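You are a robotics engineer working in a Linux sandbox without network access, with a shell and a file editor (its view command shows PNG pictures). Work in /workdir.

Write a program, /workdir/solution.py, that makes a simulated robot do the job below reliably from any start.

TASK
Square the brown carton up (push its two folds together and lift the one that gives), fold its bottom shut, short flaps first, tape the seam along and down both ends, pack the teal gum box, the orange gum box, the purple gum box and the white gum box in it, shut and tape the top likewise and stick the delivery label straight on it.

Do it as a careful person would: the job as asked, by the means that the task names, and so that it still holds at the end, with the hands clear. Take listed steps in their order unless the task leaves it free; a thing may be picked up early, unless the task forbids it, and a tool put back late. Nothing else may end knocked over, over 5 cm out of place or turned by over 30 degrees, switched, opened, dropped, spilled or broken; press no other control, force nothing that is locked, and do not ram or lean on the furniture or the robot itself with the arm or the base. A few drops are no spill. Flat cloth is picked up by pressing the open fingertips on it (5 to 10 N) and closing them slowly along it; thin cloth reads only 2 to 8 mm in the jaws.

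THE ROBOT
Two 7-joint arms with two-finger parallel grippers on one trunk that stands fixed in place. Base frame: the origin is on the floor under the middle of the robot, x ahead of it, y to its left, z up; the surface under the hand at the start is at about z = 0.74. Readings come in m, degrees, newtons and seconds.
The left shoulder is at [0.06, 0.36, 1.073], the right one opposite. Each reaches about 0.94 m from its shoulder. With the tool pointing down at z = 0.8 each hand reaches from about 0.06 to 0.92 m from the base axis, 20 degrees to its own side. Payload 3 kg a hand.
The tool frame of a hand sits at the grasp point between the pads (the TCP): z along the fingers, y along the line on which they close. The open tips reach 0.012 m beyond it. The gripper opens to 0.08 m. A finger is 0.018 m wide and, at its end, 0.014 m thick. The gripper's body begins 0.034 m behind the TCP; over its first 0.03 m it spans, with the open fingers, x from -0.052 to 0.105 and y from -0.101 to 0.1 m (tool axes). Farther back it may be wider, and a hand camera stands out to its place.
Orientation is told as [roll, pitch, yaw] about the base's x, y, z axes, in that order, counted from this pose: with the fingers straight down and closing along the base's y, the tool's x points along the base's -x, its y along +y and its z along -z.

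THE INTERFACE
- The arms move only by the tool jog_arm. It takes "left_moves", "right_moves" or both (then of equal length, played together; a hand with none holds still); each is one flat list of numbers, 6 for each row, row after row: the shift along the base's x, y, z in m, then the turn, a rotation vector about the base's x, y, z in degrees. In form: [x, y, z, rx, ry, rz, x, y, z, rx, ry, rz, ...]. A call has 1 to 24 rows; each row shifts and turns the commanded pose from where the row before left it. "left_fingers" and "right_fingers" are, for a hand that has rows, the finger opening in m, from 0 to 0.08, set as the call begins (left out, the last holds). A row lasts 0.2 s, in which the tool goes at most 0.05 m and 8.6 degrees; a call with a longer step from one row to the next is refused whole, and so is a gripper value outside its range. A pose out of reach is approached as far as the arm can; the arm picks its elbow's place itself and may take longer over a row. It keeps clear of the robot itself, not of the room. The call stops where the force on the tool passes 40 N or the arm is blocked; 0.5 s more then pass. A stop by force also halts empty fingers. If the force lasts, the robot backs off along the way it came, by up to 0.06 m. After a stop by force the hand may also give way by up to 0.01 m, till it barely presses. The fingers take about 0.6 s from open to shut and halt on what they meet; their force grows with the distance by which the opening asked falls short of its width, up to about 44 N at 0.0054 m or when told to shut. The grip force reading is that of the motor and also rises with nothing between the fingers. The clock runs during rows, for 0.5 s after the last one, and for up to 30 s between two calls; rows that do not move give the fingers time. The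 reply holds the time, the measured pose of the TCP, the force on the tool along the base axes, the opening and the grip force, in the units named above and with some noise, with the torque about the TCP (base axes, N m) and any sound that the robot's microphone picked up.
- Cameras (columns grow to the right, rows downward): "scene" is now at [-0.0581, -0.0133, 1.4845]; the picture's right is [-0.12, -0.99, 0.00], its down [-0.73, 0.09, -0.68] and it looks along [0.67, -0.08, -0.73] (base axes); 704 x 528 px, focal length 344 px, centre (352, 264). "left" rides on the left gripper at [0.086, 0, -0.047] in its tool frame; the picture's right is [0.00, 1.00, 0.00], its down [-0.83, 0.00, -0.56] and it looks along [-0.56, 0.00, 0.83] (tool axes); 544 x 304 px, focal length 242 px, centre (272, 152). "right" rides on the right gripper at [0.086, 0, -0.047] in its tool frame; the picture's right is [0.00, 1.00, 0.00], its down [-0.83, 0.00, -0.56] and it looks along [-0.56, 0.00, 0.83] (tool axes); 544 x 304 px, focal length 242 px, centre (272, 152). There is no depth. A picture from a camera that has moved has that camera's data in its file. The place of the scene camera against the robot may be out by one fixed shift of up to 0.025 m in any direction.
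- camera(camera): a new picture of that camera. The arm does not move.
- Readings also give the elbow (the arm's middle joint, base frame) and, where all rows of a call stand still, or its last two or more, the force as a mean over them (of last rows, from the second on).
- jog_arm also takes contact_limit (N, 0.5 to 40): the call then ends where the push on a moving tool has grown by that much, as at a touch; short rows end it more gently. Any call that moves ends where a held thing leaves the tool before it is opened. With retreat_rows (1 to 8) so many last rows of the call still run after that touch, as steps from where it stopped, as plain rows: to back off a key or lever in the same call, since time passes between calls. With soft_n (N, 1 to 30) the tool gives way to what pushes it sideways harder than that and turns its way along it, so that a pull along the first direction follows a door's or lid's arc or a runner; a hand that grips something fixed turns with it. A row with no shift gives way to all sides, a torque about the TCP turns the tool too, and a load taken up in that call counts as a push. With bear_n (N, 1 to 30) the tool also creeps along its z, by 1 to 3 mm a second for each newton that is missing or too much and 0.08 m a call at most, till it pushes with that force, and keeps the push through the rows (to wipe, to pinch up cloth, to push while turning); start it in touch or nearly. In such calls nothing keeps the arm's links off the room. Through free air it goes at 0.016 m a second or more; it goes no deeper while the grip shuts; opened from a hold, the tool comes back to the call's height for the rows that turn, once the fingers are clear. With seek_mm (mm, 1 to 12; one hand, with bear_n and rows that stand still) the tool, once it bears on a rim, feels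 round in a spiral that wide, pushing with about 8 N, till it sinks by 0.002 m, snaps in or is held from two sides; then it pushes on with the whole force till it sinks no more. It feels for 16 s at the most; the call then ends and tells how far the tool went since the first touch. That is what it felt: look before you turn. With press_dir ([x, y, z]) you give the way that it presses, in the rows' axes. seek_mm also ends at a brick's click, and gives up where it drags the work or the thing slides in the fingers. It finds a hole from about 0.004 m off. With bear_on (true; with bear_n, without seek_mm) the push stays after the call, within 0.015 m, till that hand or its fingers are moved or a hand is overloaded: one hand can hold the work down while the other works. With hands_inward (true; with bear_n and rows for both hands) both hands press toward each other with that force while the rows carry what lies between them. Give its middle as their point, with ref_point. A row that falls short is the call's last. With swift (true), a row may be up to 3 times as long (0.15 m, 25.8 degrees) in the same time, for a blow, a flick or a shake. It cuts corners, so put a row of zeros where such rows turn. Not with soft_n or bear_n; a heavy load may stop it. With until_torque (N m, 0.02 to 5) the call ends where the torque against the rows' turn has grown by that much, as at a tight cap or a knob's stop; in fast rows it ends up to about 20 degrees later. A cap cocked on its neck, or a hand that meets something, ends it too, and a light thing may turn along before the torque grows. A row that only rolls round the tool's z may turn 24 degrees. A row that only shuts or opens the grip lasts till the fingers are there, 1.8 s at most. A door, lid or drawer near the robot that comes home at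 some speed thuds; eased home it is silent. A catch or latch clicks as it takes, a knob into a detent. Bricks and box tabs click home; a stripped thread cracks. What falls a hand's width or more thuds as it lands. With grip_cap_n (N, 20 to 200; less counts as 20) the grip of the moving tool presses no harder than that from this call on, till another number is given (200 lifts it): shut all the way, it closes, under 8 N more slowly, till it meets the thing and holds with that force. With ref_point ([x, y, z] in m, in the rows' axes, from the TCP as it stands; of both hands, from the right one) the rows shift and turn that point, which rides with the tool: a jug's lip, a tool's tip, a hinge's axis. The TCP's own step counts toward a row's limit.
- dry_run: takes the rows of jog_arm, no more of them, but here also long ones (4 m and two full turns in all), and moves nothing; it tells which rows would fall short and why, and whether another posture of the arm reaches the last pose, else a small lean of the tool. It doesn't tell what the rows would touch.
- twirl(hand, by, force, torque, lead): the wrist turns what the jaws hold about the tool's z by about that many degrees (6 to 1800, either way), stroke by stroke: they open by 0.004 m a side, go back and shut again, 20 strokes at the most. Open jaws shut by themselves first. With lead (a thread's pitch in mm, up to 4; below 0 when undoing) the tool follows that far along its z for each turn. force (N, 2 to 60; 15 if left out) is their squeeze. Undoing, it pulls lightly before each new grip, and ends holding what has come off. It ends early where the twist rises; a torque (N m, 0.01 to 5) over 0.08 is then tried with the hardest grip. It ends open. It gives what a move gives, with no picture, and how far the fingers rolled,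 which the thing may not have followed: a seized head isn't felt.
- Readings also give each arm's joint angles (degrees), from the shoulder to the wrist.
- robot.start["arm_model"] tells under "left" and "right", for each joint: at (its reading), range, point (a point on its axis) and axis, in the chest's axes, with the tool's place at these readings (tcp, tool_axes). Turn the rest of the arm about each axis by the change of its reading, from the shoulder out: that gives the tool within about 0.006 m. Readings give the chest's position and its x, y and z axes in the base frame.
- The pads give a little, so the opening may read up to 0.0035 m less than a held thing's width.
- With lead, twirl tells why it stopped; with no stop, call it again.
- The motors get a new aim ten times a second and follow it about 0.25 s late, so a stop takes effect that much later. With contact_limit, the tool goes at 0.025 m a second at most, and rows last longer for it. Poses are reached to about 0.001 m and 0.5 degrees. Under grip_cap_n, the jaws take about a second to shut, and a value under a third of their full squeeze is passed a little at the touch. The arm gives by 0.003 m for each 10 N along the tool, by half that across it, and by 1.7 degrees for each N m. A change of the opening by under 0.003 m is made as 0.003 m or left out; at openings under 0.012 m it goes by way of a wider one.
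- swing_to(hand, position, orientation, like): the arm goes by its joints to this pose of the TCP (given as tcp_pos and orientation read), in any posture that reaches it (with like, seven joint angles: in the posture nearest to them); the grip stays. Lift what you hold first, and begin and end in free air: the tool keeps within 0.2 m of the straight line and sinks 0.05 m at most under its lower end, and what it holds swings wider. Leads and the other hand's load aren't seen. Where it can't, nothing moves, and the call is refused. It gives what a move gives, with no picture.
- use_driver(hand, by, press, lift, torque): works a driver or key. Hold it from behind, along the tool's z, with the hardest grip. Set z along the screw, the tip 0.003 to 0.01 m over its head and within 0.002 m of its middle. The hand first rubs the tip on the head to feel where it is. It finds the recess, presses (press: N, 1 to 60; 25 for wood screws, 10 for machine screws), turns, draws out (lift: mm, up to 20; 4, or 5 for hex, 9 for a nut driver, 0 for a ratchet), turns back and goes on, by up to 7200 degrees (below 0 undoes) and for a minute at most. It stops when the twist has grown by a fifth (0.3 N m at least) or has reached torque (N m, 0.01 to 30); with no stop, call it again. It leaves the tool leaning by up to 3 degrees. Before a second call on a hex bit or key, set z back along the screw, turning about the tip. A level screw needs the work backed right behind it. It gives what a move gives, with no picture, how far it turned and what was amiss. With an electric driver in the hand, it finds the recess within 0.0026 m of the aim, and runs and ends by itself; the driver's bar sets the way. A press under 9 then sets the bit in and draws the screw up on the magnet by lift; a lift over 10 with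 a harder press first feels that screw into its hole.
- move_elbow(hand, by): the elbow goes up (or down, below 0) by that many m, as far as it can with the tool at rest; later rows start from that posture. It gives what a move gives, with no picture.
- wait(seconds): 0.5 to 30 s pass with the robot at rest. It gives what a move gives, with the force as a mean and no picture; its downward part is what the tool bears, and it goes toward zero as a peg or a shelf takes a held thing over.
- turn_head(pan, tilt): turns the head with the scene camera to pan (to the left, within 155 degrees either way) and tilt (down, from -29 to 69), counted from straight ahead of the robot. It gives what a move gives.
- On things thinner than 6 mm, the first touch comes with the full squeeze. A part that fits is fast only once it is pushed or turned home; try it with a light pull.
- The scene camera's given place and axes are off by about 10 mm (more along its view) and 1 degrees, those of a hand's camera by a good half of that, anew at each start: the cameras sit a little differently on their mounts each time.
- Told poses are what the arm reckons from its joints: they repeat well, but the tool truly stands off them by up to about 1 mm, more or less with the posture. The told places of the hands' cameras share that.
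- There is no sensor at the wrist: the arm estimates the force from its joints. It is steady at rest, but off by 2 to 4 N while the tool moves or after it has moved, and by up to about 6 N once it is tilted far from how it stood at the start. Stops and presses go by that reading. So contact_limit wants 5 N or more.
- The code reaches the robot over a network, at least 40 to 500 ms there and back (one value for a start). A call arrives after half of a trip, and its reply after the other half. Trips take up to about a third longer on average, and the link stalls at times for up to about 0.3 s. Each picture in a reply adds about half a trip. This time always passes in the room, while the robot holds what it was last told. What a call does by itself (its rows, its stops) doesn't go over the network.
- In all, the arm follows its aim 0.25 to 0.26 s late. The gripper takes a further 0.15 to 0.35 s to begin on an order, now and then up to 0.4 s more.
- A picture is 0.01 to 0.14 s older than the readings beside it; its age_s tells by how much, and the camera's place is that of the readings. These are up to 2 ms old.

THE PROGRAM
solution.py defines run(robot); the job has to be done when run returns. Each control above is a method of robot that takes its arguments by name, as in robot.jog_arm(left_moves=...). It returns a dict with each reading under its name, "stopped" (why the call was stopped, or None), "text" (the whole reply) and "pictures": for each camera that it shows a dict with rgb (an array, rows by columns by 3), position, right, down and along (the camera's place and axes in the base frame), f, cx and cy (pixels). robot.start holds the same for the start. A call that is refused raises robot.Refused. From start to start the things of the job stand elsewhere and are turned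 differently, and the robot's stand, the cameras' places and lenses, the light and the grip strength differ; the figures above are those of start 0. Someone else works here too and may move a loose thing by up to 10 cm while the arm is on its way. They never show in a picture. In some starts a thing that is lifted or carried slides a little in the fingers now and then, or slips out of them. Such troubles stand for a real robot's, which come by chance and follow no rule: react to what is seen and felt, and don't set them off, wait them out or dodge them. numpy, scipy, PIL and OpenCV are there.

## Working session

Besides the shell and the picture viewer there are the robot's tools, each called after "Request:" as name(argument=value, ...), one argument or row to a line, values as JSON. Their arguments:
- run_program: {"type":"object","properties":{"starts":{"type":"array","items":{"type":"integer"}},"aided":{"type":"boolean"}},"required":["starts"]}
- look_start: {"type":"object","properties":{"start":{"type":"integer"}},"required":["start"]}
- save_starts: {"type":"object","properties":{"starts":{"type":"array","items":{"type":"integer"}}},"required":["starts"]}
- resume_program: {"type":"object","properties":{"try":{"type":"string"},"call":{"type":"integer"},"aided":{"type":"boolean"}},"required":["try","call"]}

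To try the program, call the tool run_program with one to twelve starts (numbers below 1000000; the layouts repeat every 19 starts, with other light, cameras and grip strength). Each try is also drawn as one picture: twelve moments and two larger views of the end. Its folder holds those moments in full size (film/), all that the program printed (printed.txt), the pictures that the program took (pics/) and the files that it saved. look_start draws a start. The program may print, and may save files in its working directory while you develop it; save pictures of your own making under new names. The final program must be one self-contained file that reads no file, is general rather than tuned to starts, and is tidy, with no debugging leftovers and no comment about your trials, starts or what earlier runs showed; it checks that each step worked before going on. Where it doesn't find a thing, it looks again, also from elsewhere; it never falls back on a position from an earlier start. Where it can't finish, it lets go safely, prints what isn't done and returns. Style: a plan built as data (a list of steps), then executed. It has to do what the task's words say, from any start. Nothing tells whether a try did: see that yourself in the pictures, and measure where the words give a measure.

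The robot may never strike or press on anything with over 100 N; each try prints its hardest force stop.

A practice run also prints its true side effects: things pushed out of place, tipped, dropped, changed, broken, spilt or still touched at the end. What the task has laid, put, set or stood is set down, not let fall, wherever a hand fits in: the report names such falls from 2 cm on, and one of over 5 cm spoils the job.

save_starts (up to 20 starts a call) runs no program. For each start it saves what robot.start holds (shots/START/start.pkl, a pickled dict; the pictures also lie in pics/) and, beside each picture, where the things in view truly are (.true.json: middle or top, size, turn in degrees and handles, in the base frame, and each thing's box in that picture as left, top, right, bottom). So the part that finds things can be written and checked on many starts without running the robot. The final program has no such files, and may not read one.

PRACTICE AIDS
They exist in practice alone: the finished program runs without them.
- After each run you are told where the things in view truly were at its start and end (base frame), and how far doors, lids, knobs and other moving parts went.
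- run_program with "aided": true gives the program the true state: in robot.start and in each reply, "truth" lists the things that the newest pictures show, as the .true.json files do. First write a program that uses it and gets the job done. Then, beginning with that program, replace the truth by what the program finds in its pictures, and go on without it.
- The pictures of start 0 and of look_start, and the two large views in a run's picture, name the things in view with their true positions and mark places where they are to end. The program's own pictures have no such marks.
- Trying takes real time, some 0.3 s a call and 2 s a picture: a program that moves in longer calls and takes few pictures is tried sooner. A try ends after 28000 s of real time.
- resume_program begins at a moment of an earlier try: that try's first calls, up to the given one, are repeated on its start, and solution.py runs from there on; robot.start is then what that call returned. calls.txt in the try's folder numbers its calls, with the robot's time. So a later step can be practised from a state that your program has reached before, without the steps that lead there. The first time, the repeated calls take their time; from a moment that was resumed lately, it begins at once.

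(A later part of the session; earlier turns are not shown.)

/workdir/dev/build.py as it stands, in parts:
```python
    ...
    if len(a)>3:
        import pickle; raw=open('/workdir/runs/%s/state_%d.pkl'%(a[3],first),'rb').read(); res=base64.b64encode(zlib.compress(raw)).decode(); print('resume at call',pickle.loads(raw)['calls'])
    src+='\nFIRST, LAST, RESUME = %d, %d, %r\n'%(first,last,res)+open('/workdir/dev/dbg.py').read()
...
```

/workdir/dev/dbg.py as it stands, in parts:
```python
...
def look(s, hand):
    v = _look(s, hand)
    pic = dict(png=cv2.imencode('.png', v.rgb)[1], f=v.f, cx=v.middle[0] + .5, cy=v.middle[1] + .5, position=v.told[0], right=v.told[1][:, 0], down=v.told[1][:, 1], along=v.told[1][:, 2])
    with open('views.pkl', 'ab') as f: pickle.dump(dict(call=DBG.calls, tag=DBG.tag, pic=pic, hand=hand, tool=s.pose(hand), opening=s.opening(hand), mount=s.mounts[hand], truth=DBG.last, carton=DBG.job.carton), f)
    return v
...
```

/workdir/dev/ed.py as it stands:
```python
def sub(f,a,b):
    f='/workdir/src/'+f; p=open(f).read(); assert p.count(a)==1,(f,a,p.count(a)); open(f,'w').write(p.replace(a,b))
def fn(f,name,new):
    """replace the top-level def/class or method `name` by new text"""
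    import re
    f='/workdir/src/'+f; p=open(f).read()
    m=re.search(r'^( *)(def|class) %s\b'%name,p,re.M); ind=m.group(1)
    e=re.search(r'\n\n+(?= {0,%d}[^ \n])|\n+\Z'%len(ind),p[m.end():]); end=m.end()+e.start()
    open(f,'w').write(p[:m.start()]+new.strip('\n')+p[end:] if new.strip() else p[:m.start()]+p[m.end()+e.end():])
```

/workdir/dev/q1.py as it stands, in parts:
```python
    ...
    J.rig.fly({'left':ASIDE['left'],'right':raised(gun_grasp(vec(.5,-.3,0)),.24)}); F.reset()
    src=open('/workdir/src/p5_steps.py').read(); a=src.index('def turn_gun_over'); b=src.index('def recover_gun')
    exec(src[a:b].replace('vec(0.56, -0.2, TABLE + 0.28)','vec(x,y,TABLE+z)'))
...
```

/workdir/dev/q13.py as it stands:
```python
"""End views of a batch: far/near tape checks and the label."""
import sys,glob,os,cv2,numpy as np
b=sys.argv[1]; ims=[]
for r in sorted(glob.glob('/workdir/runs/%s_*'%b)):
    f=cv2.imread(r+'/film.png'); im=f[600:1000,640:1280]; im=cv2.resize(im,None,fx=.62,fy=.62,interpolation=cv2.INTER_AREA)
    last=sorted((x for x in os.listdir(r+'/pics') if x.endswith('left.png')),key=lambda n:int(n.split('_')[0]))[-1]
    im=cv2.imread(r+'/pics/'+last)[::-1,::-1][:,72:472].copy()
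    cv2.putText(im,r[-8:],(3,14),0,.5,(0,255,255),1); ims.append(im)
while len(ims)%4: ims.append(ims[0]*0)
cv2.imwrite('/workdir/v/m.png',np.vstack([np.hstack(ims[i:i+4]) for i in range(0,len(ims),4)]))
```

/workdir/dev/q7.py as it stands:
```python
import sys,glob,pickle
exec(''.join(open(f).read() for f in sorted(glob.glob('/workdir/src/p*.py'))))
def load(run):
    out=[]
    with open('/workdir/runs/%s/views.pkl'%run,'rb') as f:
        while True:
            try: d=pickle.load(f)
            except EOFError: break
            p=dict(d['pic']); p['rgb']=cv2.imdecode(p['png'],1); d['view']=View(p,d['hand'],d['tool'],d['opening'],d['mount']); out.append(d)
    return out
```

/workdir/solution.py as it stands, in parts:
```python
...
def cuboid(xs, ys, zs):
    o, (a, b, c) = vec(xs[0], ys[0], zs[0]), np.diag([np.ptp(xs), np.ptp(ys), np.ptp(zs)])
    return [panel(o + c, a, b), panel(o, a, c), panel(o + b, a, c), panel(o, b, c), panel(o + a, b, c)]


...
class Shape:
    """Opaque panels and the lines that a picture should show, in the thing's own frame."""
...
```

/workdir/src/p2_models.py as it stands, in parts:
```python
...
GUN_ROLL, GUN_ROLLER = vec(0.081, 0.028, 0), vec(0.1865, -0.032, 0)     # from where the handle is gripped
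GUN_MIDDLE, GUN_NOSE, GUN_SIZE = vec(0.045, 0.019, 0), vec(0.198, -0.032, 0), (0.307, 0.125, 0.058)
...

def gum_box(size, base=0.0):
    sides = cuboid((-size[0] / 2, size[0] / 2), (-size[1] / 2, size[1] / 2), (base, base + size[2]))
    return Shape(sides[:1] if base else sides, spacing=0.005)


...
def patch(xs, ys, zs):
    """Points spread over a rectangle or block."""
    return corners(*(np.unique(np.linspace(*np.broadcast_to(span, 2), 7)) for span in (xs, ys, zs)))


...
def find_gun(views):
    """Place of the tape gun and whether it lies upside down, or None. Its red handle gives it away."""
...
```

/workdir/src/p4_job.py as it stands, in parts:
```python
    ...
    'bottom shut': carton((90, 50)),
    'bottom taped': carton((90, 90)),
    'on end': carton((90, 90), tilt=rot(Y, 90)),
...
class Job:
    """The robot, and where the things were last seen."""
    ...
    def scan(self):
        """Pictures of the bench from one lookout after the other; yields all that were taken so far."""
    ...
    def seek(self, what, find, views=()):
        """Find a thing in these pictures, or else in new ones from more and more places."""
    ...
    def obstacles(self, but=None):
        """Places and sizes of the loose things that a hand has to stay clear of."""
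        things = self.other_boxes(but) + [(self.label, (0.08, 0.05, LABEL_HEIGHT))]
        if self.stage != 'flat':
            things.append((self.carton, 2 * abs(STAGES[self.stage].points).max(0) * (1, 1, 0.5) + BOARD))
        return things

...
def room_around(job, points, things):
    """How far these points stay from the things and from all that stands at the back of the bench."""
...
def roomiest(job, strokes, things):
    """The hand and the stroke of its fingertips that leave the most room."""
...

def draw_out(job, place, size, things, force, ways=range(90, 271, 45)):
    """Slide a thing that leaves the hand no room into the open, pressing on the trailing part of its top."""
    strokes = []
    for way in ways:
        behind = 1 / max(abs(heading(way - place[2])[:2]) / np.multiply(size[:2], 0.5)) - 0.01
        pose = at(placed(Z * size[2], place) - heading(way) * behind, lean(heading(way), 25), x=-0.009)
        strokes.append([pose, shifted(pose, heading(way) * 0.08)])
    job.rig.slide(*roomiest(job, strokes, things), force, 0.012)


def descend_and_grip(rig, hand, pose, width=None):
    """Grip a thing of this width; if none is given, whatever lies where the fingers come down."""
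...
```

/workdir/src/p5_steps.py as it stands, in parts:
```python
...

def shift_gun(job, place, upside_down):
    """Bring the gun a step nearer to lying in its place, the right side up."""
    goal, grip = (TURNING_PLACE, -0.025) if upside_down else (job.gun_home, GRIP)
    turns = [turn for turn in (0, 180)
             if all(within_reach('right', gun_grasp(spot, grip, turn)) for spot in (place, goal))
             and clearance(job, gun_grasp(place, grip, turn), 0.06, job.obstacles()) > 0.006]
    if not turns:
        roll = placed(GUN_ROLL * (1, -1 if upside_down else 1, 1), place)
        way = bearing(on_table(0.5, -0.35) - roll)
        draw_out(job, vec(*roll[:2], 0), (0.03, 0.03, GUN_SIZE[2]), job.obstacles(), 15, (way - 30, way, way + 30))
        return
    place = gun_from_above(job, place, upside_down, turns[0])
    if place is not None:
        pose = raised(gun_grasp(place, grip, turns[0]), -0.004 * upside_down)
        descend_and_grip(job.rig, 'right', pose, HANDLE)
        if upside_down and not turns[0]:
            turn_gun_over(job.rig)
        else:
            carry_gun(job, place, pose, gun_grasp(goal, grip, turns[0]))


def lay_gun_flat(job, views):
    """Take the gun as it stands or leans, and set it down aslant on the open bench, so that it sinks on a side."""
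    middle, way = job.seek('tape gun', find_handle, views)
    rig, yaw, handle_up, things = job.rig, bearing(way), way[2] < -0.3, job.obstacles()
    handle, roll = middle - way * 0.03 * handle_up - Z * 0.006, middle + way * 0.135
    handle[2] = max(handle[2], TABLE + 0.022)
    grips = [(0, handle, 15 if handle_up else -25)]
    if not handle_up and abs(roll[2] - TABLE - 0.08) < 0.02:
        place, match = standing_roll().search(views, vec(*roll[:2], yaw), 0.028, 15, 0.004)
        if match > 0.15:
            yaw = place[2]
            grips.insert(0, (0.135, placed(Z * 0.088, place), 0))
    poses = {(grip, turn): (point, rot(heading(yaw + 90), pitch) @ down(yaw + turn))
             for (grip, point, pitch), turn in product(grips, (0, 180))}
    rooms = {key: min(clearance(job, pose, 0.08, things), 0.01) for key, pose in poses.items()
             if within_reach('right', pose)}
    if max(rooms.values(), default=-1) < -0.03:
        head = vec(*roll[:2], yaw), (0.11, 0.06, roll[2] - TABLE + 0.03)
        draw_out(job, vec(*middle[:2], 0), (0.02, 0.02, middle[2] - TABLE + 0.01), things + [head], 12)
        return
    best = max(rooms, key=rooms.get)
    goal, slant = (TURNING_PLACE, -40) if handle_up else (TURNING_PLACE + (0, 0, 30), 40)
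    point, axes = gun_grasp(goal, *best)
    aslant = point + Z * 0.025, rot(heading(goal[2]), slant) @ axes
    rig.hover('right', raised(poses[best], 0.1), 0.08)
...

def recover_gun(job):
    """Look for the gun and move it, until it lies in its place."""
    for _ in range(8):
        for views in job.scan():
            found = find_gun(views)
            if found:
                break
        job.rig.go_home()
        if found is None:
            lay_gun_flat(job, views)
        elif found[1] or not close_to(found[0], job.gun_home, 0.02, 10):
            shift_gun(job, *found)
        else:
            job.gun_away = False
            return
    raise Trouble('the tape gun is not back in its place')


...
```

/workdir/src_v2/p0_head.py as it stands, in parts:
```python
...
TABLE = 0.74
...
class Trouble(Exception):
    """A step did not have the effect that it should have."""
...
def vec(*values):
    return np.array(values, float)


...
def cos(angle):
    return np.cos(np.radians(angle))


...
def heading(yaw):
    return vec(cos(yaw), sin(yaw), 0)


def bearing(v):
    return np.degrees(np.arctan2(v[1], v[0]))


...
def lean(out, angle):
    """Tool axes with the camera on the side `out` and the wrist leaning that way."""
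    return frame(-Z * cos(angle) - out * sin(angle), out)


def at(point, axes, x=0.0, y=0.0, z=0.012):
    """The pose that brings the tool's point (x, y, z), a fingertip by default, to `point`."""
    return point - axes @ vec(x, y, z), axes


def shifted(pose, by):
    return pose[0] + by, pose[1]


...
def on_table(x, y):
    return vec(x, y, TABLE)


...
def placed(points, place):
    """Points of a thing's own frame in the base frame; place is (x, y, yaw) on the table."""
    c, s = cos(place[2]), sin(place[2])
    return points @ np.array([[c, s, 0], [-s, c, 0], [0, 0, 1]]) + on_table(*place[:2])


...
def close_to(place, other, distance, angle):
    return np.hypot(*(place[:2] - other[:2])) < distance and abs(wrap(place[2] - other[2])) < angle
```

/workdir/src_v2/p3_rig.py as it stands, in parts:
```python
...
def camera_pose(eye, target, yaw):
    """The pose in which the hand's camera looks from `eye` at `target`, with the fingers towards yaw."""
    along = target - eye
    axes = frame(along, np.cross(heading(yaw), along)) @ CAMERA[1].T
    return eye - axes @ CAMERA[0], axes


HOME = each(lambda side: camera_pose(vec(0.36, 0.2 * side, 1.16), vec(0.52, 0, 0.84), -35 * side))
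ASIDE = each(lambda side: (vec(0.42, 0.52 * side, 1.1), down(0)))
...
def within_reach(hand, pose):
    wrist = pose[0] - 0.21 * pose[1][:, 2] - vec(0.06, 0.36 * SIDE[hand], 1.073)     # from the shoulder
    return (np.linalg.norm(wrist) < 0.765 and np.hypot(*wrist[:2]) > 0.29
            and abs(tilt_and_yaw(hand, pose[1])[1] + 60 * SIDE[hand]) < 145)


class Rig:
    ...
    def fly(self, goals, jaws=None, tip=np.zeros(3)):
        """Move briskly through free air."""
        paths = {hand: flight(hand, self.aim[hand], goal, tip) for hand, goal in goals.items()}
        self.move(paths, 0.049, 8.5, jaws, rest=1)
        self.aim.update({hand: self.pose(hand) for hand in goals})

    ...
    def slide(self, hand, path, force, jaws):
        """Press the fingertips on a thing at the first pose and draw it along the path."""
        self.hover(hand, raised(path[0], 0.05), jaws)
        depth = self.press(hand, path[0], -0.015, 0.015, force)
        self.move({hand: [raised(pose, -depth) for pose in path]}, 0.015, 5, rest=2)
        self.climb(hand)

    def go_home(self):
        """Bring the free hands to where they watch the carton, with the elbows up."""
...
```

View /workdir/v/m.png

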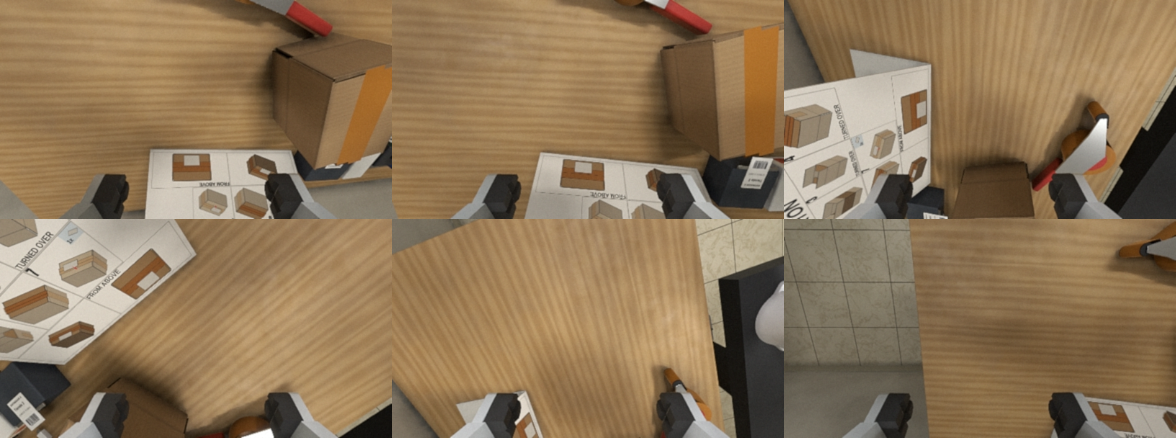

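```bash
cd /workdir/dev; cat > e_tmp.py <<'EOF'
from ed import *
fn('p4_job.py','draw_out','''
def draw_out(job, place, size, things, force, ways=range(90, 271, 45)):
    """Slide a thing that leaves the hand no room into the open, pressing on the trailing part of its top."""
    strokes = []
    for side, way in product((1, -1), ways):
        behind = 1 / max(abs(heading(way - place[2])[:2]) / np.multiply(size[:2], 0.5)) - 0.01
        spot = placed(Z * size[2], place) - heading(way) * behind
        pose = at(spot, lean(heading(way) * side, 25 * side), x=-0.009 * side)
        strokes.append([pose, shifted(pose, heading(way) * 0.08)])
    job.rig.slide(*roomiest(job, strokes, things), force, 0.012)
''')
sub('p5_steps.py','''def shift_gun(job, place, upside_down):''','''def slide_gun(job, place, upside_down):
    """Slide the gun by its roll towards the open bench, as directly as the things around it allow."""
    roll, things = placed(GUN_ROLL * (1, -1 if upside_down else 1, 1), place), job.obstacles()
    body = np.vstack([placed(patch((-0.108, 0.198), (-0.01, 0.01), 0), place), roll + patch(*[(-0.05, 0.05)] * 2, 0)])
    ways = bearing(on_table(0.5, -0.35) - roll) + vec(*sorted(range(-75, 76, 15), key=abs))
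    way = max((way for way in ways if roll[0] + 0.08 * cos(way) > min(0.4, roll[0])),
              key=lambda way: min(room_around(job, body + heading(way) * 0.08, things), 0.005))
    draw_out(job, vec(*roll[:2], 0), (0.03, 0.03, GUN_SIZE[2]), things, 15, [way])


def shift_gun(job, place, upside_down):''')
p=open('/workdir/src/p5_steps.py').read(); i=p.index("        roll = placed(GUN_ROLL * (1, -1 if upside_down else 1, 1), place)\n"); j=p.index("        return\n",i)
sub('p5_steps.py',p[i:j],"        slide_gun(job, place, upside_down)\n")
sub('p5_steps.py',"def lay_gun_flat(job, views):","def lay_gun_flat(job, middle, way, views):")
sub('p5_steps.py',"    middle, way = job.seek('tape gun', find_handle, views)\n    rig, yaw","    rig, yaw")
sub('p5_steps.py',"    if max(rooms.values(), default=-1) < -0.03:","    if max(rooms.values(), default=-1) < (-0.03 if middle[2] > TABLE + 0.06 else 0):")
fn('p5_steps.py','recover_gun','''
def look_down_on(rig, point):
    poses = (camera_pose(on_table(*point[:2]) + Z * 0.4, point, yaw) for yaw in (0, 45, 90, 135, 180))
    pose = next((pose for pose in poses if within_reach('right', pose)), HOME['right'])
    rig.fly({'left': ASIDE['left'], 'right': pose})
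    return rig.look('right')


def recover_gun(job):
    """Look for the gun and move it, until it lies in its place."""
    for _ in range(8):
        for views in job.scan():
            found = find_gun(views)
            if found:
                break
        else:
            middle, way = job.seek('tape gun', find_handle, views)
            found = find_gun([look_down_on(job.rig, middle + way * 0.08)])
        job.rig.go_home()
        if found is None:
            lay_gun_flat(job, middle, way, views)
        elif found[1] or not close_to(found[0], job.gun_home, 0.02, 10):
            shift_gun(job, *found)
        else:
            job.gun_away = False
            return
    raise Trouble('the tape gun is not back in its place')
''')
EOF
python3 e_tmp.py; python3 build.py dev 8 10 065_start0
```

```text
resume at call 186
1898 lines
```

Request:
resume_program(
  try="065_start0",
  call=186,
  aided=true,
)

```text
start 0: the program ran to its end; ended at 1122 s after 341 calls; force stops 2, the hardest at 40 N; side effects: none; picture: runs/068_start0/film.png
truly, at the start (base frame, m): brown carton middle [0.54, -0.164, 0.742], turned -136.0 degrees; teal gum box middle [0.566, 0.025, 0.758], turned -92.0 degrees; brown carton inside top [0.511, -0.134, 0.806], turned -136.0 degrees; orange gum box middle [0.506, 0.109, 0.758], turned -76.0 degrees; purple gum box middle [0.671, 0.003, 0.758], turned -151.0 degrees; white gum box middle [0.635, 0.112, 0.758], turned -17.0 degrees; delivery label middle [0.764, 0.11, 0.815], turned -96.0 degrees; brown carton left top flap middle [0.617, -0.195, 0.748], turned to 0.0 degrees (shut 90.0, open 0.0); brown carton left wall middle [0.564, -0.141, 0.748], turned to 2.0 degrees (shut 90.0, open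 0.0); brown carton front top flap middle [0.596, -0.221, 0.742], turned to 0.0 degrees (shut 90.0, open 0.0); brown carton back wall middle [0.451, -0.251, 0.75], turned to 178.0 degrees (shut 90.0, open 0.0); brown carton back top flap middle [0.507, -0.308, 0.75], turned to 0.0 degrees (shut 90.0, open 0.0); brown carton left bottom flap middle [0.51, -0.087, 0.748], turned to 0.0 degrees (shut 90.0, open 0.0); brown carton front bottom flap middle [0.484, -0.107, 0.742], turned to 0.0 degrees (shut 90.0, open 0.0); brown carton back bottom flap middle [0.395, -0.194, 0.75], turned to 0.0 degrees (shut 90.0, open 0.0); white lead middle [0.591, 0.28, 0.743]
truly, at the end (base frame, m): brown carton middle [0.526, 0.062, 0.851], turned -175.0 degrees; teal gum box middle [0.461, 0.59, 0.758], turned 180.0 degrees; brown carton inside top [0.532, -0.002, 0.894], turned -175.0 degrees; orange gum box middle [0.461, 0.489, 0.758], turned 180.0 degrees; purple gum box middle [0.461, 0.288, 0.758], turned 90.0 degrees; white gum box middle [0.46, 0.39, 0.758], turned -91.0 degrees; delivery label middle [0.764, 0.11, 0.815], turned -96.0 degrees; brown carton left bottom flap middle [0.594, 0.006, 0.896], turned to 90.0 degrees (shut 90.0, open 0.0); brown carton right bottom flap middle [0.464, -0.01, 0.896], turned to 90.0 degrees (shut 90.0, open 0.0); brown carton front bottom flap middle [0.529, 0.031, 0.899], turned to 90.3 degrees (shut 90.0, open 0.0); brown carton left wall middle [0.625, 0.007, 0.851], turned to 86.9 degrees (shut 90.0, open 0.0); brown carton right wall middle [0.433, -0.011, 0.851], turned to 86.9 degrees (shut 90.0, open 0.0); brown carton back bottom flap middle [0.529, -0.034, 0.899], turned to 90.3 degrees (shut 90.0, open 0.0); brown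 carton back wall middle [0.532, -0.066, 0.851], turned to 93.1 degrees (shut 90.0, open 0.0); brown carton left top flap middle [0.625, 0.007, 0.775], turned to 0.0 degrees (shut 90.0, open 0.0); brown carton right top flap middle [0.433, -0.011, 0.775], turned to 0.1 degrees (shut 90.0, open 0.0)
truly, parts that move: brown carton left top flap turns from 90 (shut) to 0 (open) degrees: 0 at the start, 0 to 0 on the way, 0 at the end; brown carton left wall turns from 90 (shut) to 0 (open) degrees: 2 at the start, 2 to 86.9 on the way, 86.9 at the end; brown carton front top flap turns from 90 (shut) to 0 (open) degrees: 0 at the start, -1 to 0.8 on the way, -0.2 at the end; brown carton back wall turns from 90 (shut) to 0 (open) degrees: 178 at the start, 93.1 to 178 on the way, 93.1 at the end; brown carton back top flap turns from 90 (shut) to 0 (open) degrees: 0 at the start, 0 to 1.3 on the way, 1 at the end; brown carton left bottom flap turns from 90 (shut) to 0 (open) degrees: 0 at the start, 0 to 90.9 on the way, 90 at the end; brown carton front bottom flap turns from 90 (shut) to 0 (open) degrees: 0 at the start, 0 to 90.4 on the way, 90.3 at the end; brown carton back bottom flap turns from 90 (shut) to 0 (open) degrees: 0 at the start, 0 to 90.5 on the way, 90.3 at the end
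tape the bottom: stopped in row 6 (right hand): the force on the tool passed its limit at 40 N (the readings are from after the stop); the commanded pose is now the measured one
The carton is packed, taped and labelled.
```

```bash
cd /workdir; cut -c1-120 runs/068_start0/log.txt | grep -v -E "gum|sight" | head -30
```

```text
186|0 == 8 tape the bottom
191|422    TAPE [100, 100, 100, 100, 0]
201|437    gun at [330, 35, -137] True 6
222|479    gun at [406, 61, -137] True 6
237|510    moved red tape gun [ 73. -25.   0.] -> [0.433, 0.017, 0.767] -137.0 176
244|521    gun at [478, 36, -136] True 6
249|534   stop: stopped in row 6 (right hand): the force on the tool passed its limit at 40 N (the reading
249|534 TROUBLE stopped in row 6 (right hand): the force on the tool passed its limit at 40 N (the readings are from aft
257|547    TAPE [100, 100, 100, 100, 0]
267|564    gun at [478, 36, 224] True 6
283|596    moved red tape gun [ -3. -67.   1.] -> [0.43, -0.05, 0.768] -124.0 178
301|634    DROP handle [492.  20. 767.] [-57. -82.   0.] [[0.496, 0.018, 0.764]] -124.0 178
303|642    gun at [469, -22, 237] True 1
316|671    moved red tape gun [  2. -70.  -1.] -> [0.432, -0.12, 0.767] -112.0 176
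335|710    DROP handle [482. -40. 771.] [-35. -93.  15.] [[0.483, -0.04, 0.761]] -112.0 176
337|717    gun at [464, -84, 248] True 1
346|736   stop: stopped in row 5 (right hand): the force on the tool passed its limit at 40 N (the reading
352|747    moved red tape gun [ -4. -73.   0.] -> [0.428, -0.193, 0.767] -111.0 176
371|785    DROP handle [ 476. -110.  769.] [-32. -92.  21.] [[0.477, -0.112, 0.761]] -111.0 176
373|792    gun at [460, -157, 250] True 1
386|820    moved red tape gun [ 43. -56.   0.] -> [0.471, -0.249, 0.767] -100.0 176
387|820    gun at [495, -203, 260] True 2
403|853    moved red tape gun [ 49. -53.   0.] -> [0.52, -0.302, 0.767] -60.0 176
404|853    gun at [512, -253, 301] True 2
429|919    moved red tape gun [29. 20.  2.] -> [0.549, -0.282, 0.769] -60.0 0
430|919    gun at [511, -251, 300] False 2
447|953    gun at [617, -546, 347] False 2
463|983    moved red tape gun [ 116. -258.    0.] -> [0.665, -0.54, 0.769] -13.0 0
527|1122    TAPE [100, 100, 100, 100, 100]
527|1122 == 9 put the tape gun back
```

```bash
cd /workdir/dev; cat > q18.py <<'EOF'
exec(open('q7.py').read())
for run,k,stage,places in (('065_start0',8,'bottom taped',[((.33,.035,-137),1),((.338,-.045,-130),1),((.345,-.12,-115),1)]),('065_start2',20,'sealed',[((.557,-.098,-176),0)])):
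    job=Job.__new__(Job); job.__dict__.update(pickle.load(open('/workdir/runs/%s/state_%d.pkl'%(run,k),'rb'))); job.stage=stage
    for place,up in places:
        place=vec(*place); roll, things = placed(GUN_ROLL * (1, -1 if up else 1, 1), place), job.obstacles()
        body = np.vstack([placed(patch((-0.108, 0.198), (-0.01, 0.01), 0), place), roll + patch(*[(-0.05, 0.05)] * 2, 0)])
        d=bearing(on_table(0.5, -0.35) - roll); print(run,place,'now',round(room_around(job,body,things),3),{round(d+o):round(float(room_around(job,body+heading(d+o)*.08,things))*1e3) for o in range(-75,76,15)})
EOF
python3 q18.py
```

```text
065_start0 [ 3.30e-01  3.50e-02 -1.37e+02] now 0.038 {-130: 54, -115: 38, -100: 18, -85: -2, -70: -23, -55: -27, -40: -19, -25: -29, -10: -9, 5: -2, 20: 1}
065_start0 [ 3.38e-01 -4.50e-02 -1.30e+02] now 0.005 {-123: 54, -108: 36, -93: 16, -78: -5, -63: -26, -48: -42, -33: -56, -18: -58, -3: -39, 12: -39, 27: -33}
065_start0 [   0.345   -0.12  -115.   ] now 0.025 {-113: 62, -98: 43, -83: 28, -68: 19, -53: 9, -38: -5, -23: -22, -8: -39, 7: -52, 22: -51, 37: -41}
065_start2 [ 5.57e-01 -9.80e-02 -1.76e+02] now 0.008 {-159: 32, -144: 50, -129: 65, -114: 77, -99: 85, -84: 88, -69: 85, -54: 77, -39: 64, -24: 47, -9: 28}
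```

```bash
cd /workdir/dev; sed -i 's/body + heading(way) \* 0.08, things), 0.005))/body + heading(way) * 0.08, things), -0.01))/' ../src/p5_steps.py; python3 - <<'EOF'
from ed import *
sub('p2_models.py','''def gum_box(size, base=0.0):
    sides = cuboid((-size[0] / 2, size[0] / 2), (-size[1] / 2, size[1] / 2), (base, base + size[2]))
    return Shape(sides[:1] if base else sides, spacing=0.005)''','''def gum_box(size):
    return Shape(cuboid((-size[0] / 2, size[0] / 2), (-size[1] / 2, size[1] / 2), (0, size[2])), spacing=0.005)''')
EOF
python3 build.py final; awk 'length>120' ../solution.py; python3 -m pyflakes ../solution.py 2>&1 | head; rm -rf ../src_v3; cp -r ../src ../src_v3; cp ../solution.py final_b.py.txt
```

```text
1777 lines
python3.13: No module named pyflakes
```

Request:
run_program(
  starts=[59,60,61,62,63,64,65,66,67,68,69,70],
)

```text
start 59: the program ran to its end; ended at 1155 s after 544 calls; force stops 0; side effects: none; picture: runs/069_start59/film.png
truly, at the start (base frame, m): brown carton middle [0.573, -0.233, 0.742], turned -72.0 degrees; teal gum box middle [0.547, -0.037, 0.758], turned -77.0 degrees; brown carton inside top [0.533, -0.247, 0.806], turned -72.0 degrees; orange gum box middle [0.577, 0.066, 0.758], turned -73.0 degrees; purple gum box middle [0.667, -0.026, 0.758], turned -2.0 degrees; white gum box middle [0.454, 0.108, 0.758], turned 173.0 degrees; delivery label middle [0.742, 0.001, 0.815], turned -86.0 degrees; white lead middle [0.591, 0.23, 0.743]; white plug middle [0.709, 0.182, 0.746], turned -90.0 degrees; brown carton left bottom flap middle [0.491, -0.226, 0.748], turned to 0.0 degrees (shut 90.0, open 0.0); brown carton front bottom flap middle [0.497, -0.259, 0.742], turned to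 0.0 degrees (shut 90.0, open 0.0); white plug middle [0.709, 0.278, 0.746], turned -90.0 degrees; brown carton left wall middle [0.563, -0.202, 0.748], turned to 2.0 degrees (shut 90.0, open 0.0); brown carton back bottom flap middle [0.537, -0.377, 0.75], turned to 0.0 degrees (shut 90.0, open 0.0); green plug middle [0.709, 0.342, 0.746], turned -90.0 degrees; brown carton left top flap middle [0.635, -0.178, 0.748], turned to 0.0 degrees (shut 90.0, open 0.0)
truly, at the end (base frame, m): brown carton middle [0.513, -0.133, 0.79], turned 5.0 degrees; delivery label middle [0.522, -0.166, 0.84], turned -85.0 degrees; brown carton left top flap middle [0.457, -0.201, 0.834], turned to 89.8 degrees (shut 90.0, open 0.0); brown carton front top flap middle [0.516, -0.165, 0.838], turned to 90.2 degrees (shut 90.0, open 0.0); brown carton back top flap middle [0.528, -0.228, 0.838], turned to 90.1 degrees (shut 90.0, open 0.0); brown carton right top flap middle [0.587, -0.192, 0.834], turned to 89.8 degrees (shut 90.0, open 0.0); brown carton left wall middle [0.426, -0.206, 0.79], turned to 86.9 degrees (shut 90.0, open 0.0); brown carton back wall middle [0.531, -0.26, 0.79], turned to 93.1 degrees (shut 90.0, open 0.0); brown carton right wall middle [0.618, -0.187, 0.79], turned to 86.9 degrees (shut 90.0, open 0.0); white lead middle [0.591, 0.23, 0.743]
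truly, parts that move: brown carton left bottom flap turns from 90 (shut) to 0 (open) degrees: 0 at the start, 0 to 150.4 on the way, 89.6 at the end; brown carton front bottom flap turns from 90 (shut) to 0 (open) degrees: 0 at the start, -1.2 to 90.4 on the way, 90 at the end; brown carton left wall turns from 90 (shut) to 0 (open) degrees: 2 at the start, 2 to 135 on the way, 86.9 at the end; brown carton back bottom flap turns from 90 (shut) to 0 (open) degrees: 0 at the start, 0 to 90.4 on the way, 90 at the end; brown carton left top flap turns from 90 (shut) to 0 (open) degrees: 0 at the start, 0 to 97.1 on the way, 89.8 at the end; brown carton front top flap turns from 90 (shut) to 0 (open) degrees: 0 at the start, -97.7 to 90.4 on the way, 90.2 at the end; brown carton back wall turns from 90 (shut) to 0 (open) degrees: 178 at the start, 45 to 178 on the way, 93.1 at the end; brown carton back top flap turns from 90 (shut) to 0 (open) degrees: 0 at the start, -97.3 to 90.4 on the way, 90.1 at the end
pack the white gum box: stopped in row 3 (left hand): the held thing left the tool; the commanded pose is now the measured one
pack the white gum box: stopped in row 3 (left hand): the held thing left the tool; the commanded pose is now the measured one
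The carton is packed, taped and labelled.

start 60: the program ran to its end; ended at 1111 s after 562 calls; force stops 0; side effects: none; picture: runs/069_start60/film.png
truly, at the start (base frame, m): brown carton middle [0.653, -0.061, 0.742], turned -76.0 degrees; teal gum box middle [0.477, 0.094, 0.758], turned 33.0 degrees; brown carton inside top [0.612, -0.072, 0.806], turned -76.0 degrees; orange gum box middle [0.573, 0.171, 0.758], turned 32.0 degrees; purple gum box middle [0.684, 0.134, 0.758], turned -26.0 degrees; white gum box middle [0.645, 0.266, 0.758], turned 107.0 degrees; delivery label middle [0.763, 0.193, 0.815], turned -80.0 degrees; brown carton back bottom flap middle [0.607, -0.202, 0.75], turned to 0.0 degrees (shut 90.0, open 0.0); brown carton back wall middle [0.684, -0.182, 0.75], turned to 178.0 degrees (shut 90.0, open 0.0); brown carton front bottom flap middle [0.575, -0.081, 0.742], turned to 0.0 degrees (shut 90.0, open 0.0); brown carton left bottom flap middle [0.571, -0.048, 0.748], turned to 0.0 degrees (shut 90.0, open 0.0); brown carton left wall middle [0.645, -0.029, 0.748], turned to 2.0 degrees (shut 90.0, open 0.0); brown carton back top flap middle [0.762, -0.162, 0.75], turned to 0.0 degrees (shut 90.0, open 0.0); brown carton front top flap middle [0.731, -0.041, 0.742], turned to 0.0 degrees (shut 90.0, open 0.0); brown carton left top flap middle [0.719, -0.011, 0.748], turned to 0.0 degrees (shut 90.0, open 0.0); white lead middle [0.591, 0.38, 0.743]
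truly, at the end (base frame, m): brown carton middle [0.514, -0.034, 0.79], turned 5.0 degrees; delivery label middle [0.52, -0.065, 0.84], turned -84.0 degrees; brown carton left top flap middle [0.458, -0.102, 0.834], turned to 89.9 degrees (shut 90.0, open 0.0); brown carton back top flap middle [0.529, -0.13, 0.838], turned to 90.1 degrees (shut 90.0, open 0.0); brown carton front top flap middle [0.517, -0.066, 0.838], turned to 90.2 degrees (shut 90.0, open 0.0); brown carton right top flap middle [0.588, -0.094, 0.834], turned to 89.9 degrees (shut 90.0, open 0.0); brown carton left wall middle [0.426, -0.107, 0.79], turned to 86.9 degrees (shut 90.0, open 0.0); brown carton back wall middle [0.531, -0.162, 0.79], turned to 93.1 degrees (shut 90.0, open 0.0); brown carton right wall middle [0.619, -0.09, 0.79], turned to 86.9 degrees (shut 90.0, open 0.0)
truly, parts that move: brown carton back bottom flap turns from 90 (shut) to 0 (open) degrees: 0 at the start, 0 to 90.4 on the way, 90 at the end; brown carton back wall turns from 90 (shut) to 0 (open) degrees: 178 at the start, 45 to 178 on the way, 93.1 at the end; brown carton front bottom flap turns from 90 (shut) to 0 (open) degrees: 0 at the start, -1.3 to 90.4 on the way, 90 at the end; brown carton left bottom flap turns from 90 (shut) to 0 (open) degrees: 0 at the start, 0 to 150.3 on the way, 89.6 at the end; brown carton left wall turns from 90 (shut) to 0 (open) degrees: 2 at the start, 2 to 135 on the way, 86.9 at the end; brown carton back top flap turns from 90 (shut) to 0 (open) degrees: 0 at the start, -97.3 to 90.4 on the way, 90.1 at the end; brown carton front top flap turns from 90 (shut) to 0 (open) degrees: 0 at the start, -96.8 to 90.4 on the way, 90.2 at the end; brown carton left top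 flap turns from 90 (shut) to 0 (open) degrees: 0 at the start, 0 to 96.6 on the way, 89.9 at the end
set the gum boxes aside: the grip is not as wide as it should be
set the gum boxes aside: the orange gum box was not where it should be
set the gum boxes aside: stopped in row 8 (left hand): the held thing left the tool; the commanded pose is now the measured one
set the gum boxes aside: the orange gum box was not where it should be
pack the orange gum box: stopped in row 3 (left hand): the held thing left the tool; the commanded pose is now the measured one
The carton is packed, taped and labelled.

start 61: the program ran to its end; ended at 1125 s after 577 calls; force stops 0; side effects: none; picture: runs/069_start61/film.png
truly, at the start (base frame, m): brown carton middle [0.622, -0.095, 0.742], turned -106.0 degrees; teal gum box middle [0.517, 0.109, 0.758], turned 154.0 degrees; brown carton inside top [0.581, -0.084, 0.806], turned -106.0 degrees; orange gum box middle [0.675, 0.205, 0.758], turned -84.0 degrees; purple gum box middle [0.789, 0.27, 0.758], turned -179.0 degrees; white gum box middle [0.729, 0.065, 0.758], turned -96.0 degrees; delivery label middle [0.799, 0.151, 0.815], turned -91.0 degrees; brown carton back bottom flap middle [0.51, -0.193, 0.75], turned to 0.0 degrees (shut 90.0, open 0.0); brown carton front bottom flap middle [0.545, -0.073, 0.742], turned to 0.0 degrees (shut 90.0, open 0.0); brown carton left bottom flap middle [0.558, -0.043, 0.748], turned to 0.0 degrees (shut 90.0, open 0.0); brown carton back wall middle [0.587, -0.215, 0.75], turned to 178.0 degrees (shut 90.0, open 0.0); brown carton left wall middle [0.631, -0.064, 0.748], turned to 2.0 degrees (shut 90.0, open 0.0); brown carton back top flap middle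 [0.664, -0.238, 0.75], turned to 0.0 degrees (shut 90.0, open 0.0); brown carton front top flap middle [0.699, -0.118, 0.742], turned to 0.0 degrees (shut 90.0, open 0.0); brown carton left top flap middle [0.704, -0.085, 0.748], turned to 0.0 degrees (shut 90.0, open 0.0); white lead middle [0.641, 0.38, 0.743]
truly, at the end (base frame, m): brown carton middle [0.508, -0.034, 0.79], turned 6.0 degrees; delivery label middle [0.518, -0.064, 0.84], turned -83.0 degrees; brown carton left top flap middle [0.453, -0.103, 0.834], turned to 89.9 degrees (shut 90.0, open 0.0); brown carton back top flap middle [0.524, -0.13, 0.838], turned to 90.1 degrees (shut 90.0, open 0.0); brown carton front top flap middle [0.511, -0.066, 0.838], turned to 90.3 degrees (shut 90.0, open 0.0); brown carton right top flap middle [0.583, -0.093, 0.834], turned to 89.9 degrees (shut 90.0, open 0.0); brown carton left wall middle [0.422, -0.108, 0.79], turned to 87.0 degrees (shut 90.0, open 0.0); brown carton back wall middle [0.528, -0.161, 0.79], turned to 93.0 degrees (shut 90.0, open 0.0); brown carton right wall middle [0.614, -0.088, 0.79], turned to 87.0 degrees (shut 90.0, open 0.0)
truly, parts that move: brown carton back bottom flap turns from 90 (shut) to 0 (open) degrees: 0 at the start, 0 to 90.4 on the way, 90 at the end; brown carton front bottom flap turns from 90 (shut) to 0 (open) degrees: 0 at the start, -1.3 to 90.4 on the way, 90 at the end; brown carton left bottom flap turns from 90 (shut) to 0 (open) degrees: 0 at the start, 0 to 151 on the way, 89.6 at the end; brown carton back wall turns from 90 (shut) to 0 (open) degrees: 178 at the start, 45 to 178 on the way, 93 at the end; brown carton left wall turns from 90 (shut) to 0 (open) degrees: 2 at the start, 2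 to 135 on the way, 87 at the end; brown carton back top flap turns from 90 (shut) to 0 (open) degrees: 0 at the start, -96.1 to 90.4 on the way, 90.1 at the end; brown carton front top flap turns from 90 (shut) to 0 (open) degrees: 0 at the start, -97.3 to 90.4 on the way, 90.3 at the end; brown carton left top flap turns from 90 (shut) to 0 (open) degrees: 0 at the start, 0 to 98.7 on the way, 89.9 at the end
set the gum boxes aside: stopped in row 1 (left hand): the held thing left the tool; the commanded pose is now the measured one
set the gum boxes aside: stopped in row 23 (left hand): the held thing left the tool; the commanded pose is now the measured one
set the gum boxes aside: the white gum box was not where it should be
tape the top: the hand felt nothing where the carton should be
The carton is packed, taped and labelled.

start 62: the program ran to its end; ended at 1007 s after 483 calls; force stops 0; side effects: none; picture: runs/069_start62/film.png
truly, at the start (base frame, m): brown carton middle [0.613, 0.023, 0.742], turned -119.0 degrees; teal gum box middle [0.517, 0.208, 0.758], turned 47.0 degrees; brown carton inside top [0.577, 0.044, 0.806], turned -119.0 degrees; orange gum box middle [0.694, 0.181, 0.758], turned -90.0 degrees; purple gum box middle [0.793, 0.1, 0.758], turned 126.0 degrees; white gum box middle [0.677, 0.281, 0.758], turned 6.0 degrees; delivery label middle [0.875, 0.169, 0.815], turned -82.0 degrees; brown carton back top flap middle [0.622, -0.125, 0.75], turned to 0.0 degrees (shut 90.0, open 0.0); brown carton back wall middle [0.552, -0.086, 0.75], turned to 178.0 degrees (shut 90.0, open 0.0); brown carton back bottom flap middle [0.482, -0.047, 0.75], turned to 0.0 degrees (shut 90.0, open 0.0); brown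 carton front top flap middle [0.683, -0.016, 0.742], turned to 0.0 degrees (shut 90.0, open 0.0); brown carton left top flap middle [0.696, 0.014, 0.748], turned to 0.0 degrees (shut 90.0, open 0.0); brown carton left wall middle [0.629, 0.051, 0.748], turned to 2.0 degrees (shut 90.0, open 0.0); brown carton front bottom flap middle [0.544, 0.062, 0.742], turned to 0.0 degrees (shut 90.0, open 0.0); brown carton left bottom flap middle [0.563, 0.089, 0.748], turned to 0.0 degrees (shut 90.0, open 0.0); white lead middle [0.691, 0.38, 0.743]
truly, at the end (base frame, m): brown carton middle [0.511, -0.034, 0.79], turned 5.0 degrees; delivery label middle [0.518, -0.065, 0.84], turned -84.0 degrees; brown carton left top flap middle [0.454, -0.102, 0.834], turned to 89.8 degrees (shut 90.0, open 0.0); brown carton back top flap middle [0.525, -0.13, 0.838], turned to 90.1 degrees (shut 90.0, open 0.0); brown carton front top flap middle [0.513, -0.066, 0.838], turned to 90.2 degrees (shut 90.0, open 0.0); brown carton left wall middle [0.423, -0.106, 0.79], turned to 87.0 degrees (shut 90.0, open 0.0); brown carton back wall middle [0.528, -0.161, 0.79], turned to 93.0 degrees (shut 90.0, open 0.0)
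truly, parts that move: brown carton back top flap turns from 90 (shut) to 0 (open) degrees: 0 at the start, -98.9 to 90.4 on the way, 90.1 at the end; brown carton back wall turns from 90 (shut) to 0 (open) degrees: 178 at the start, 45 to 178 on the way, 93 at the end; brown carton back bottom flap turns from 90 (shut) to 0 (open) degrees: 0 at the start, 0 to 90.4 on the way, 90 at the end; brown carton front top flap turns from 90 (shut) to 0 (open) degrees: 0 at the start, -96.6 to 90.4 on the way, 90.2 at the end; brown carton left top flap turns from 90 (shut) to 0 (open) degrees: 0 at the start, 0 to 100.1 on the way, 89.8 at the end; brown carton left wall turns from 90 (shut) to 0 (open) degrees: 2 at the start, 2 to 135 on the way, 87 at the end; brown carton front bottom flap turns from 90 (shut) to 0 (open) degrees: 0 at the start, -1.3 to 90.4 on the way, 90 at the end; brown carton left bottom flap turns from 90 (shut) to 0 (open) degrees: 0 at the start, 0 to 149.7 on the way, 89.6 at the end
The carton is packed, taped and labelled.

start 63: the program ran to its end; ended at 1098 s after 521 calls; force stops 0; side effects: none; picture: runs/069_start63/film.png
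truly, at the start (base frame, m): brown carton middle [0.704, -0.144, 0.742], turned -103.0 degrees; teal gum box middle [0.708, 0.083, 0.758], turned 81.0 degrees; brown carton inside top [0.663, -0.135, 0.806], turned -103.0 degrees; orange gum box middle [0.496, 0.069, 0.758], turned -84.0 degrees; purple gum box middle [0.712, 0.01, 0.758], turned -98.0 degrees; white gum box middle [0.639, 0.164, 0.758], turned -178.0 degrees; delivery label middle [0.814, 0.112, 0.815], turned -88.0 degrees; brown carton back bottom flap middle [0.597, -0.247, 0.75], turned to 0.0 degrees (shut 90.0, open 0.0); brown carton front bottom flap middle [0.626, -0.126, 0.742], turned to 0.0 degrees (shut 90.0, open 0.0); brown carton back wall middle [0.675, -0.266, 0.75], turned to 178.0 degrees (shut 90.0, open 0.0); brown carton left bottom flap middle [0.637, -0.095, 0.748], turned to 0.0 degrees (shut 90.0, open 0.0); white lead middle [0.641, 0.28, 0.743]; brown carton left wall middle [0.711, -0.113, 0.748], turned to 2.0 degrees (shut 90.0, open 0.0); brown carton back top flap middle [0.753, -0.284, 0.75], turned to 0.0 degrees (shut 90.0, open 0.0); brown carton front top flap middle [0.782, -0.163, 0.742], turned to 0.0 degrees (shut 90.0, open 0.0); brown carton left top flap middle [0.785, -0.13, 0.748], turned to 0.0 degrees (shut 90.0, open 0.0)
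truly, at the end (base frame, m): brown carton middle [0.511, -0.034, 0.79], turned 5.0 degrees; delivery label middle [0.519, -0.066, 0.84], turned -84.0 degrees; brown carton left top flap middle [0.455, -0.102, 0.834], turned to 89.8 degrees (shut 90.0, open 0.0); brown carton back top flap middle [0.526, -0.13, 0.838], turned to 90.1 degrees (shut 90.0, open 0.0); brown carton front top flap middle [0.514, -0.066, 0.838], turned to 90.2 degrees (shut 90.0, open 0.0); brown carton left wall middle [0.424, -0.106, 0.79], turned to 86.9 degrees (shut 90.0, open 0.0); brown carton back wall middle [0.529, -0.162, 0.79], turned to 93.1 degrees (shut 90.0, open 0.0); brown carton right wall middle [0.617, -0.09, 0.79], turned to 86.9 degrees (shut 90.0, open 0.0)
truly, parts that move: brown carton back bottom flap turns from 90 (shut) to 0 (open) degrees: 0 at the start, 0 to 90.4 on the way, 90 at the end; brown carton front bottom flap turns from 90 (shut) to 0 (open) degrees: 0 at the start, -1.1 to 90.4 on the way, 90 at the end; brown carton back wall turns from 90 (shut) to 0 (open) degrees: 178 at the start, 45 to 178 on the way, 93.1 at the end; brown carton left bottom flap turns from 90 (shut) to 0 (open) degrees: 0 at the start, 0 to 149.6 on the way, 89.6 at the end; brown carton left wall turns from 90 (shut) to 0 (open) degrees: 2 at the start, 2 to 135 on the way, 86.9 at the end; brown carton back top flap turns from 90 (shut) to 0 (open) degrees: 0 at the start, -97.2 to 90.4 on the way, 90.1 at the end; brown carton front top flap turns from 90 (shut) to 0 (open) degrees: 0 at the start, -97.3 to 90.4 on the way, 90.2 at the end; brown carton left top flap turns from 90 (shut) to 0 (open) degrees: 0 at the start, 0 to 97.8 on the way, 89.8 at the end
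pack the teal gum box: stopped in row 6 (left hand): the held thing left the tool; the commanded pose is now the measured one
The carton is packed, taped and labelled.

start 64: the program ran to its end; ended at 1058 s after 548 calls; force stops 0; side effects: none; picture: runs/069_start64/film.png
truly, at the start (base frame, m): brown carton middle [0.758, -0.235, 0.742], turned -96.0 degrees; teal gum box middle [0.571, -0.01, 0.758], turned 108.0 degrees; brown carton inside top [0.716, -0.231, 0.806], turned -96.0 degrees; orange gum box middle [0.714, 0.061, 0.758], turned -96.0 degrees; purple gum box middle [0.68, -0.017, 0.758], turned -100.0 degrees; white gum box middle [0.815, -0.075, 0.758], turned 12.0 degrees; delivery label middle [0.877, -0.003, 0.815], turned -89.0 degrees; brown carton back bottom flap middle [0.666, -0.351, 0.75], turned to 0.0 degrees (shut 90.0, open 0.0); white lead middle [0.691, 0.23, 0.743]; red tape gun middle [0.663, -0.548, 0.769], turned -6.0 degrees; brown carton back wall middle [0.745, -0.36, 0.75], turned to 178.0 degrees (shut 90.0, open 0.0); white plug middle [0.809, 0.278, 0.746], turned -90.0 degrees; white plug middle [0.809, 0.182, 0.746], turned -90.0 degrees; brown carton front bottom flap middle [0.679, -0.227, 0.742], turned to 0.0 degrees (shut 90.0, open 0.0); green plug middle [0.809, 0.342, 0.746], turned -90.0 degrees; brown carton left bottom flap middle [0.686, -0.195, 0.748], turned to 0.0 degrees (shut 90.0, open 0.0)
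truly, at the end (base frame, m): brown carton middle [0.511, -0.136, 0.79], turned 5.0 degrees; delivery label middle [0.517, -0.168, 0.84], turned -85.0 degrees; brown carton left top flap middle [0.455, -0.204, 0.834], turned to 89.9 degrees (shut 90.0, open 0.0); brown carton front top flap middle [0.513, -0.168, 0.838], turned to 90.2 degrees (shut 90.0, open 0.0); brown carton back top flap middle [0.526, -0.232, 0.838], turned to 90.1 degrees (shut 90.0, open 0.0); brown carton right top flap middle [0.584, -0.195, 0.834], turned to 89.9 degrees (shut 90.0, open 0.0); brown carton left wall middle [0.423, -0.208, 0.79], turned to 86.9 degrees (shut 90.0, open 0.0); brown carton back wall middle [0.528, -0.263, 0.79], turned to 93.1 degrees (shut 90.0, open 0.0); brown carton right wall middle [0.616, -0.191, 0.79], turned to 86.9 degrees (shut 90.0, open 0.0)
truly, parts that move: brown carton back bottom flap turns from 90 (shut) to 0 (open) degrees: 0 at the start, 0 to 90.4 on the way, 90 at the end; brown carton back wall turns from 90 (shut) to 0 (open) degrees: 178 at the start, 45 to 178 on the way, 93.1 at the end; brown carton front bottom flap turns from 90 (shut) to 0 (open) degrees: 0 at the start, -1.2 to 90.4 on the way, 90 at the end; brown carton left bottom flap turns from 90 (shut) to 0 (open) degrees: 0 at the start, 0 to 151 on the way, 89.6 at the end; brown carton left wall turns from 90 (shut) to 0 (open) degrees: 2 at the start, 2 to 135 on the way, 86.9 at the end; brown carton back top flap turns from 90 (shut) to 0 (open) degrees: 0 at the start, -97.1 to 90.4 on the way, 90.1 at the end; brown carton right bottom flap turns from 90 (shut) to 0 (open) degrees: -0 at the start, -0 to 151.5 on the way, 89.7 at the end; brown carton left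 top flap turns from 90 (shut) to 0 (open) degrees: 0 at the start, 0 to 98.7 on the way, 89.9 at the end
set the gum boxes aside: stopped in row 19 (left hand): the held thing left the tool; the commanded pose is now the measured one
set the gum boxes aside: the teal gum box was not where it should be
set the gum boxes aside: the grip is not as wide as it should be
set the gum boxes aside: the orange gum box was not where it should be
The carton is packed, taped and labelled.

start 65: the program ran to its end; ended at 1014 s after 477 calls; force stops 0; side effects: none; picture: runs/069_start65/film.png
truly, at the start (base frame, m): teal gum box middle [0.518, 0.084, 0.758], turned 106.0 degrees; brown carton inside top [0.519, -0.068, 0.806], turned -108.0 degrees; orange gum box middle [0.451, 0.195, 0.758], turned 159.0 degrees; purple gum box middle [0.747, 0.006, 0.758], turned 32.0 degrees; white gum box middle [0.561, 0.202, 0.758], turned 20.0 degrees; delivery label middle [0.668, 0.177, 0.815], turned -79.0 degrees; white lead middle [0.591, 0.38, 0.743]; white plug middle [0.709, 0.332, 0.746], turned -90.0 degrees; white plug middle [0.709, 0.428, 0.746], turned -90.0 degrees; green plug middle [0.709, 0.492, 0.746], turned -90.0 degrees; brown carton back top flap middle [0.598, -0.224, 0.75], turned to 0.0 degrees (shut 90.0, open 0.0); label feeder middle [0.71, 0.185, 0.777], turned -79.0 degrees; brown carton back wall middle [0.522, -0.199, 0.75], turned to 178.0 degrees (shut 90.0, open 0.0); brown carton front top flap middle [0.636, -0.105, 0.742], turned to 0.0 degrees (shut 90.0, open 0.0); brown carton left top flap middle [0.642, -0.072, 0.748], turned to 0.0 degrees (shut 90.0, open 0.0); brown carton left wall middle [0.569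, -0.049, 0.748], turned to 2.0 degrees (shut 90.0, open 0.0)
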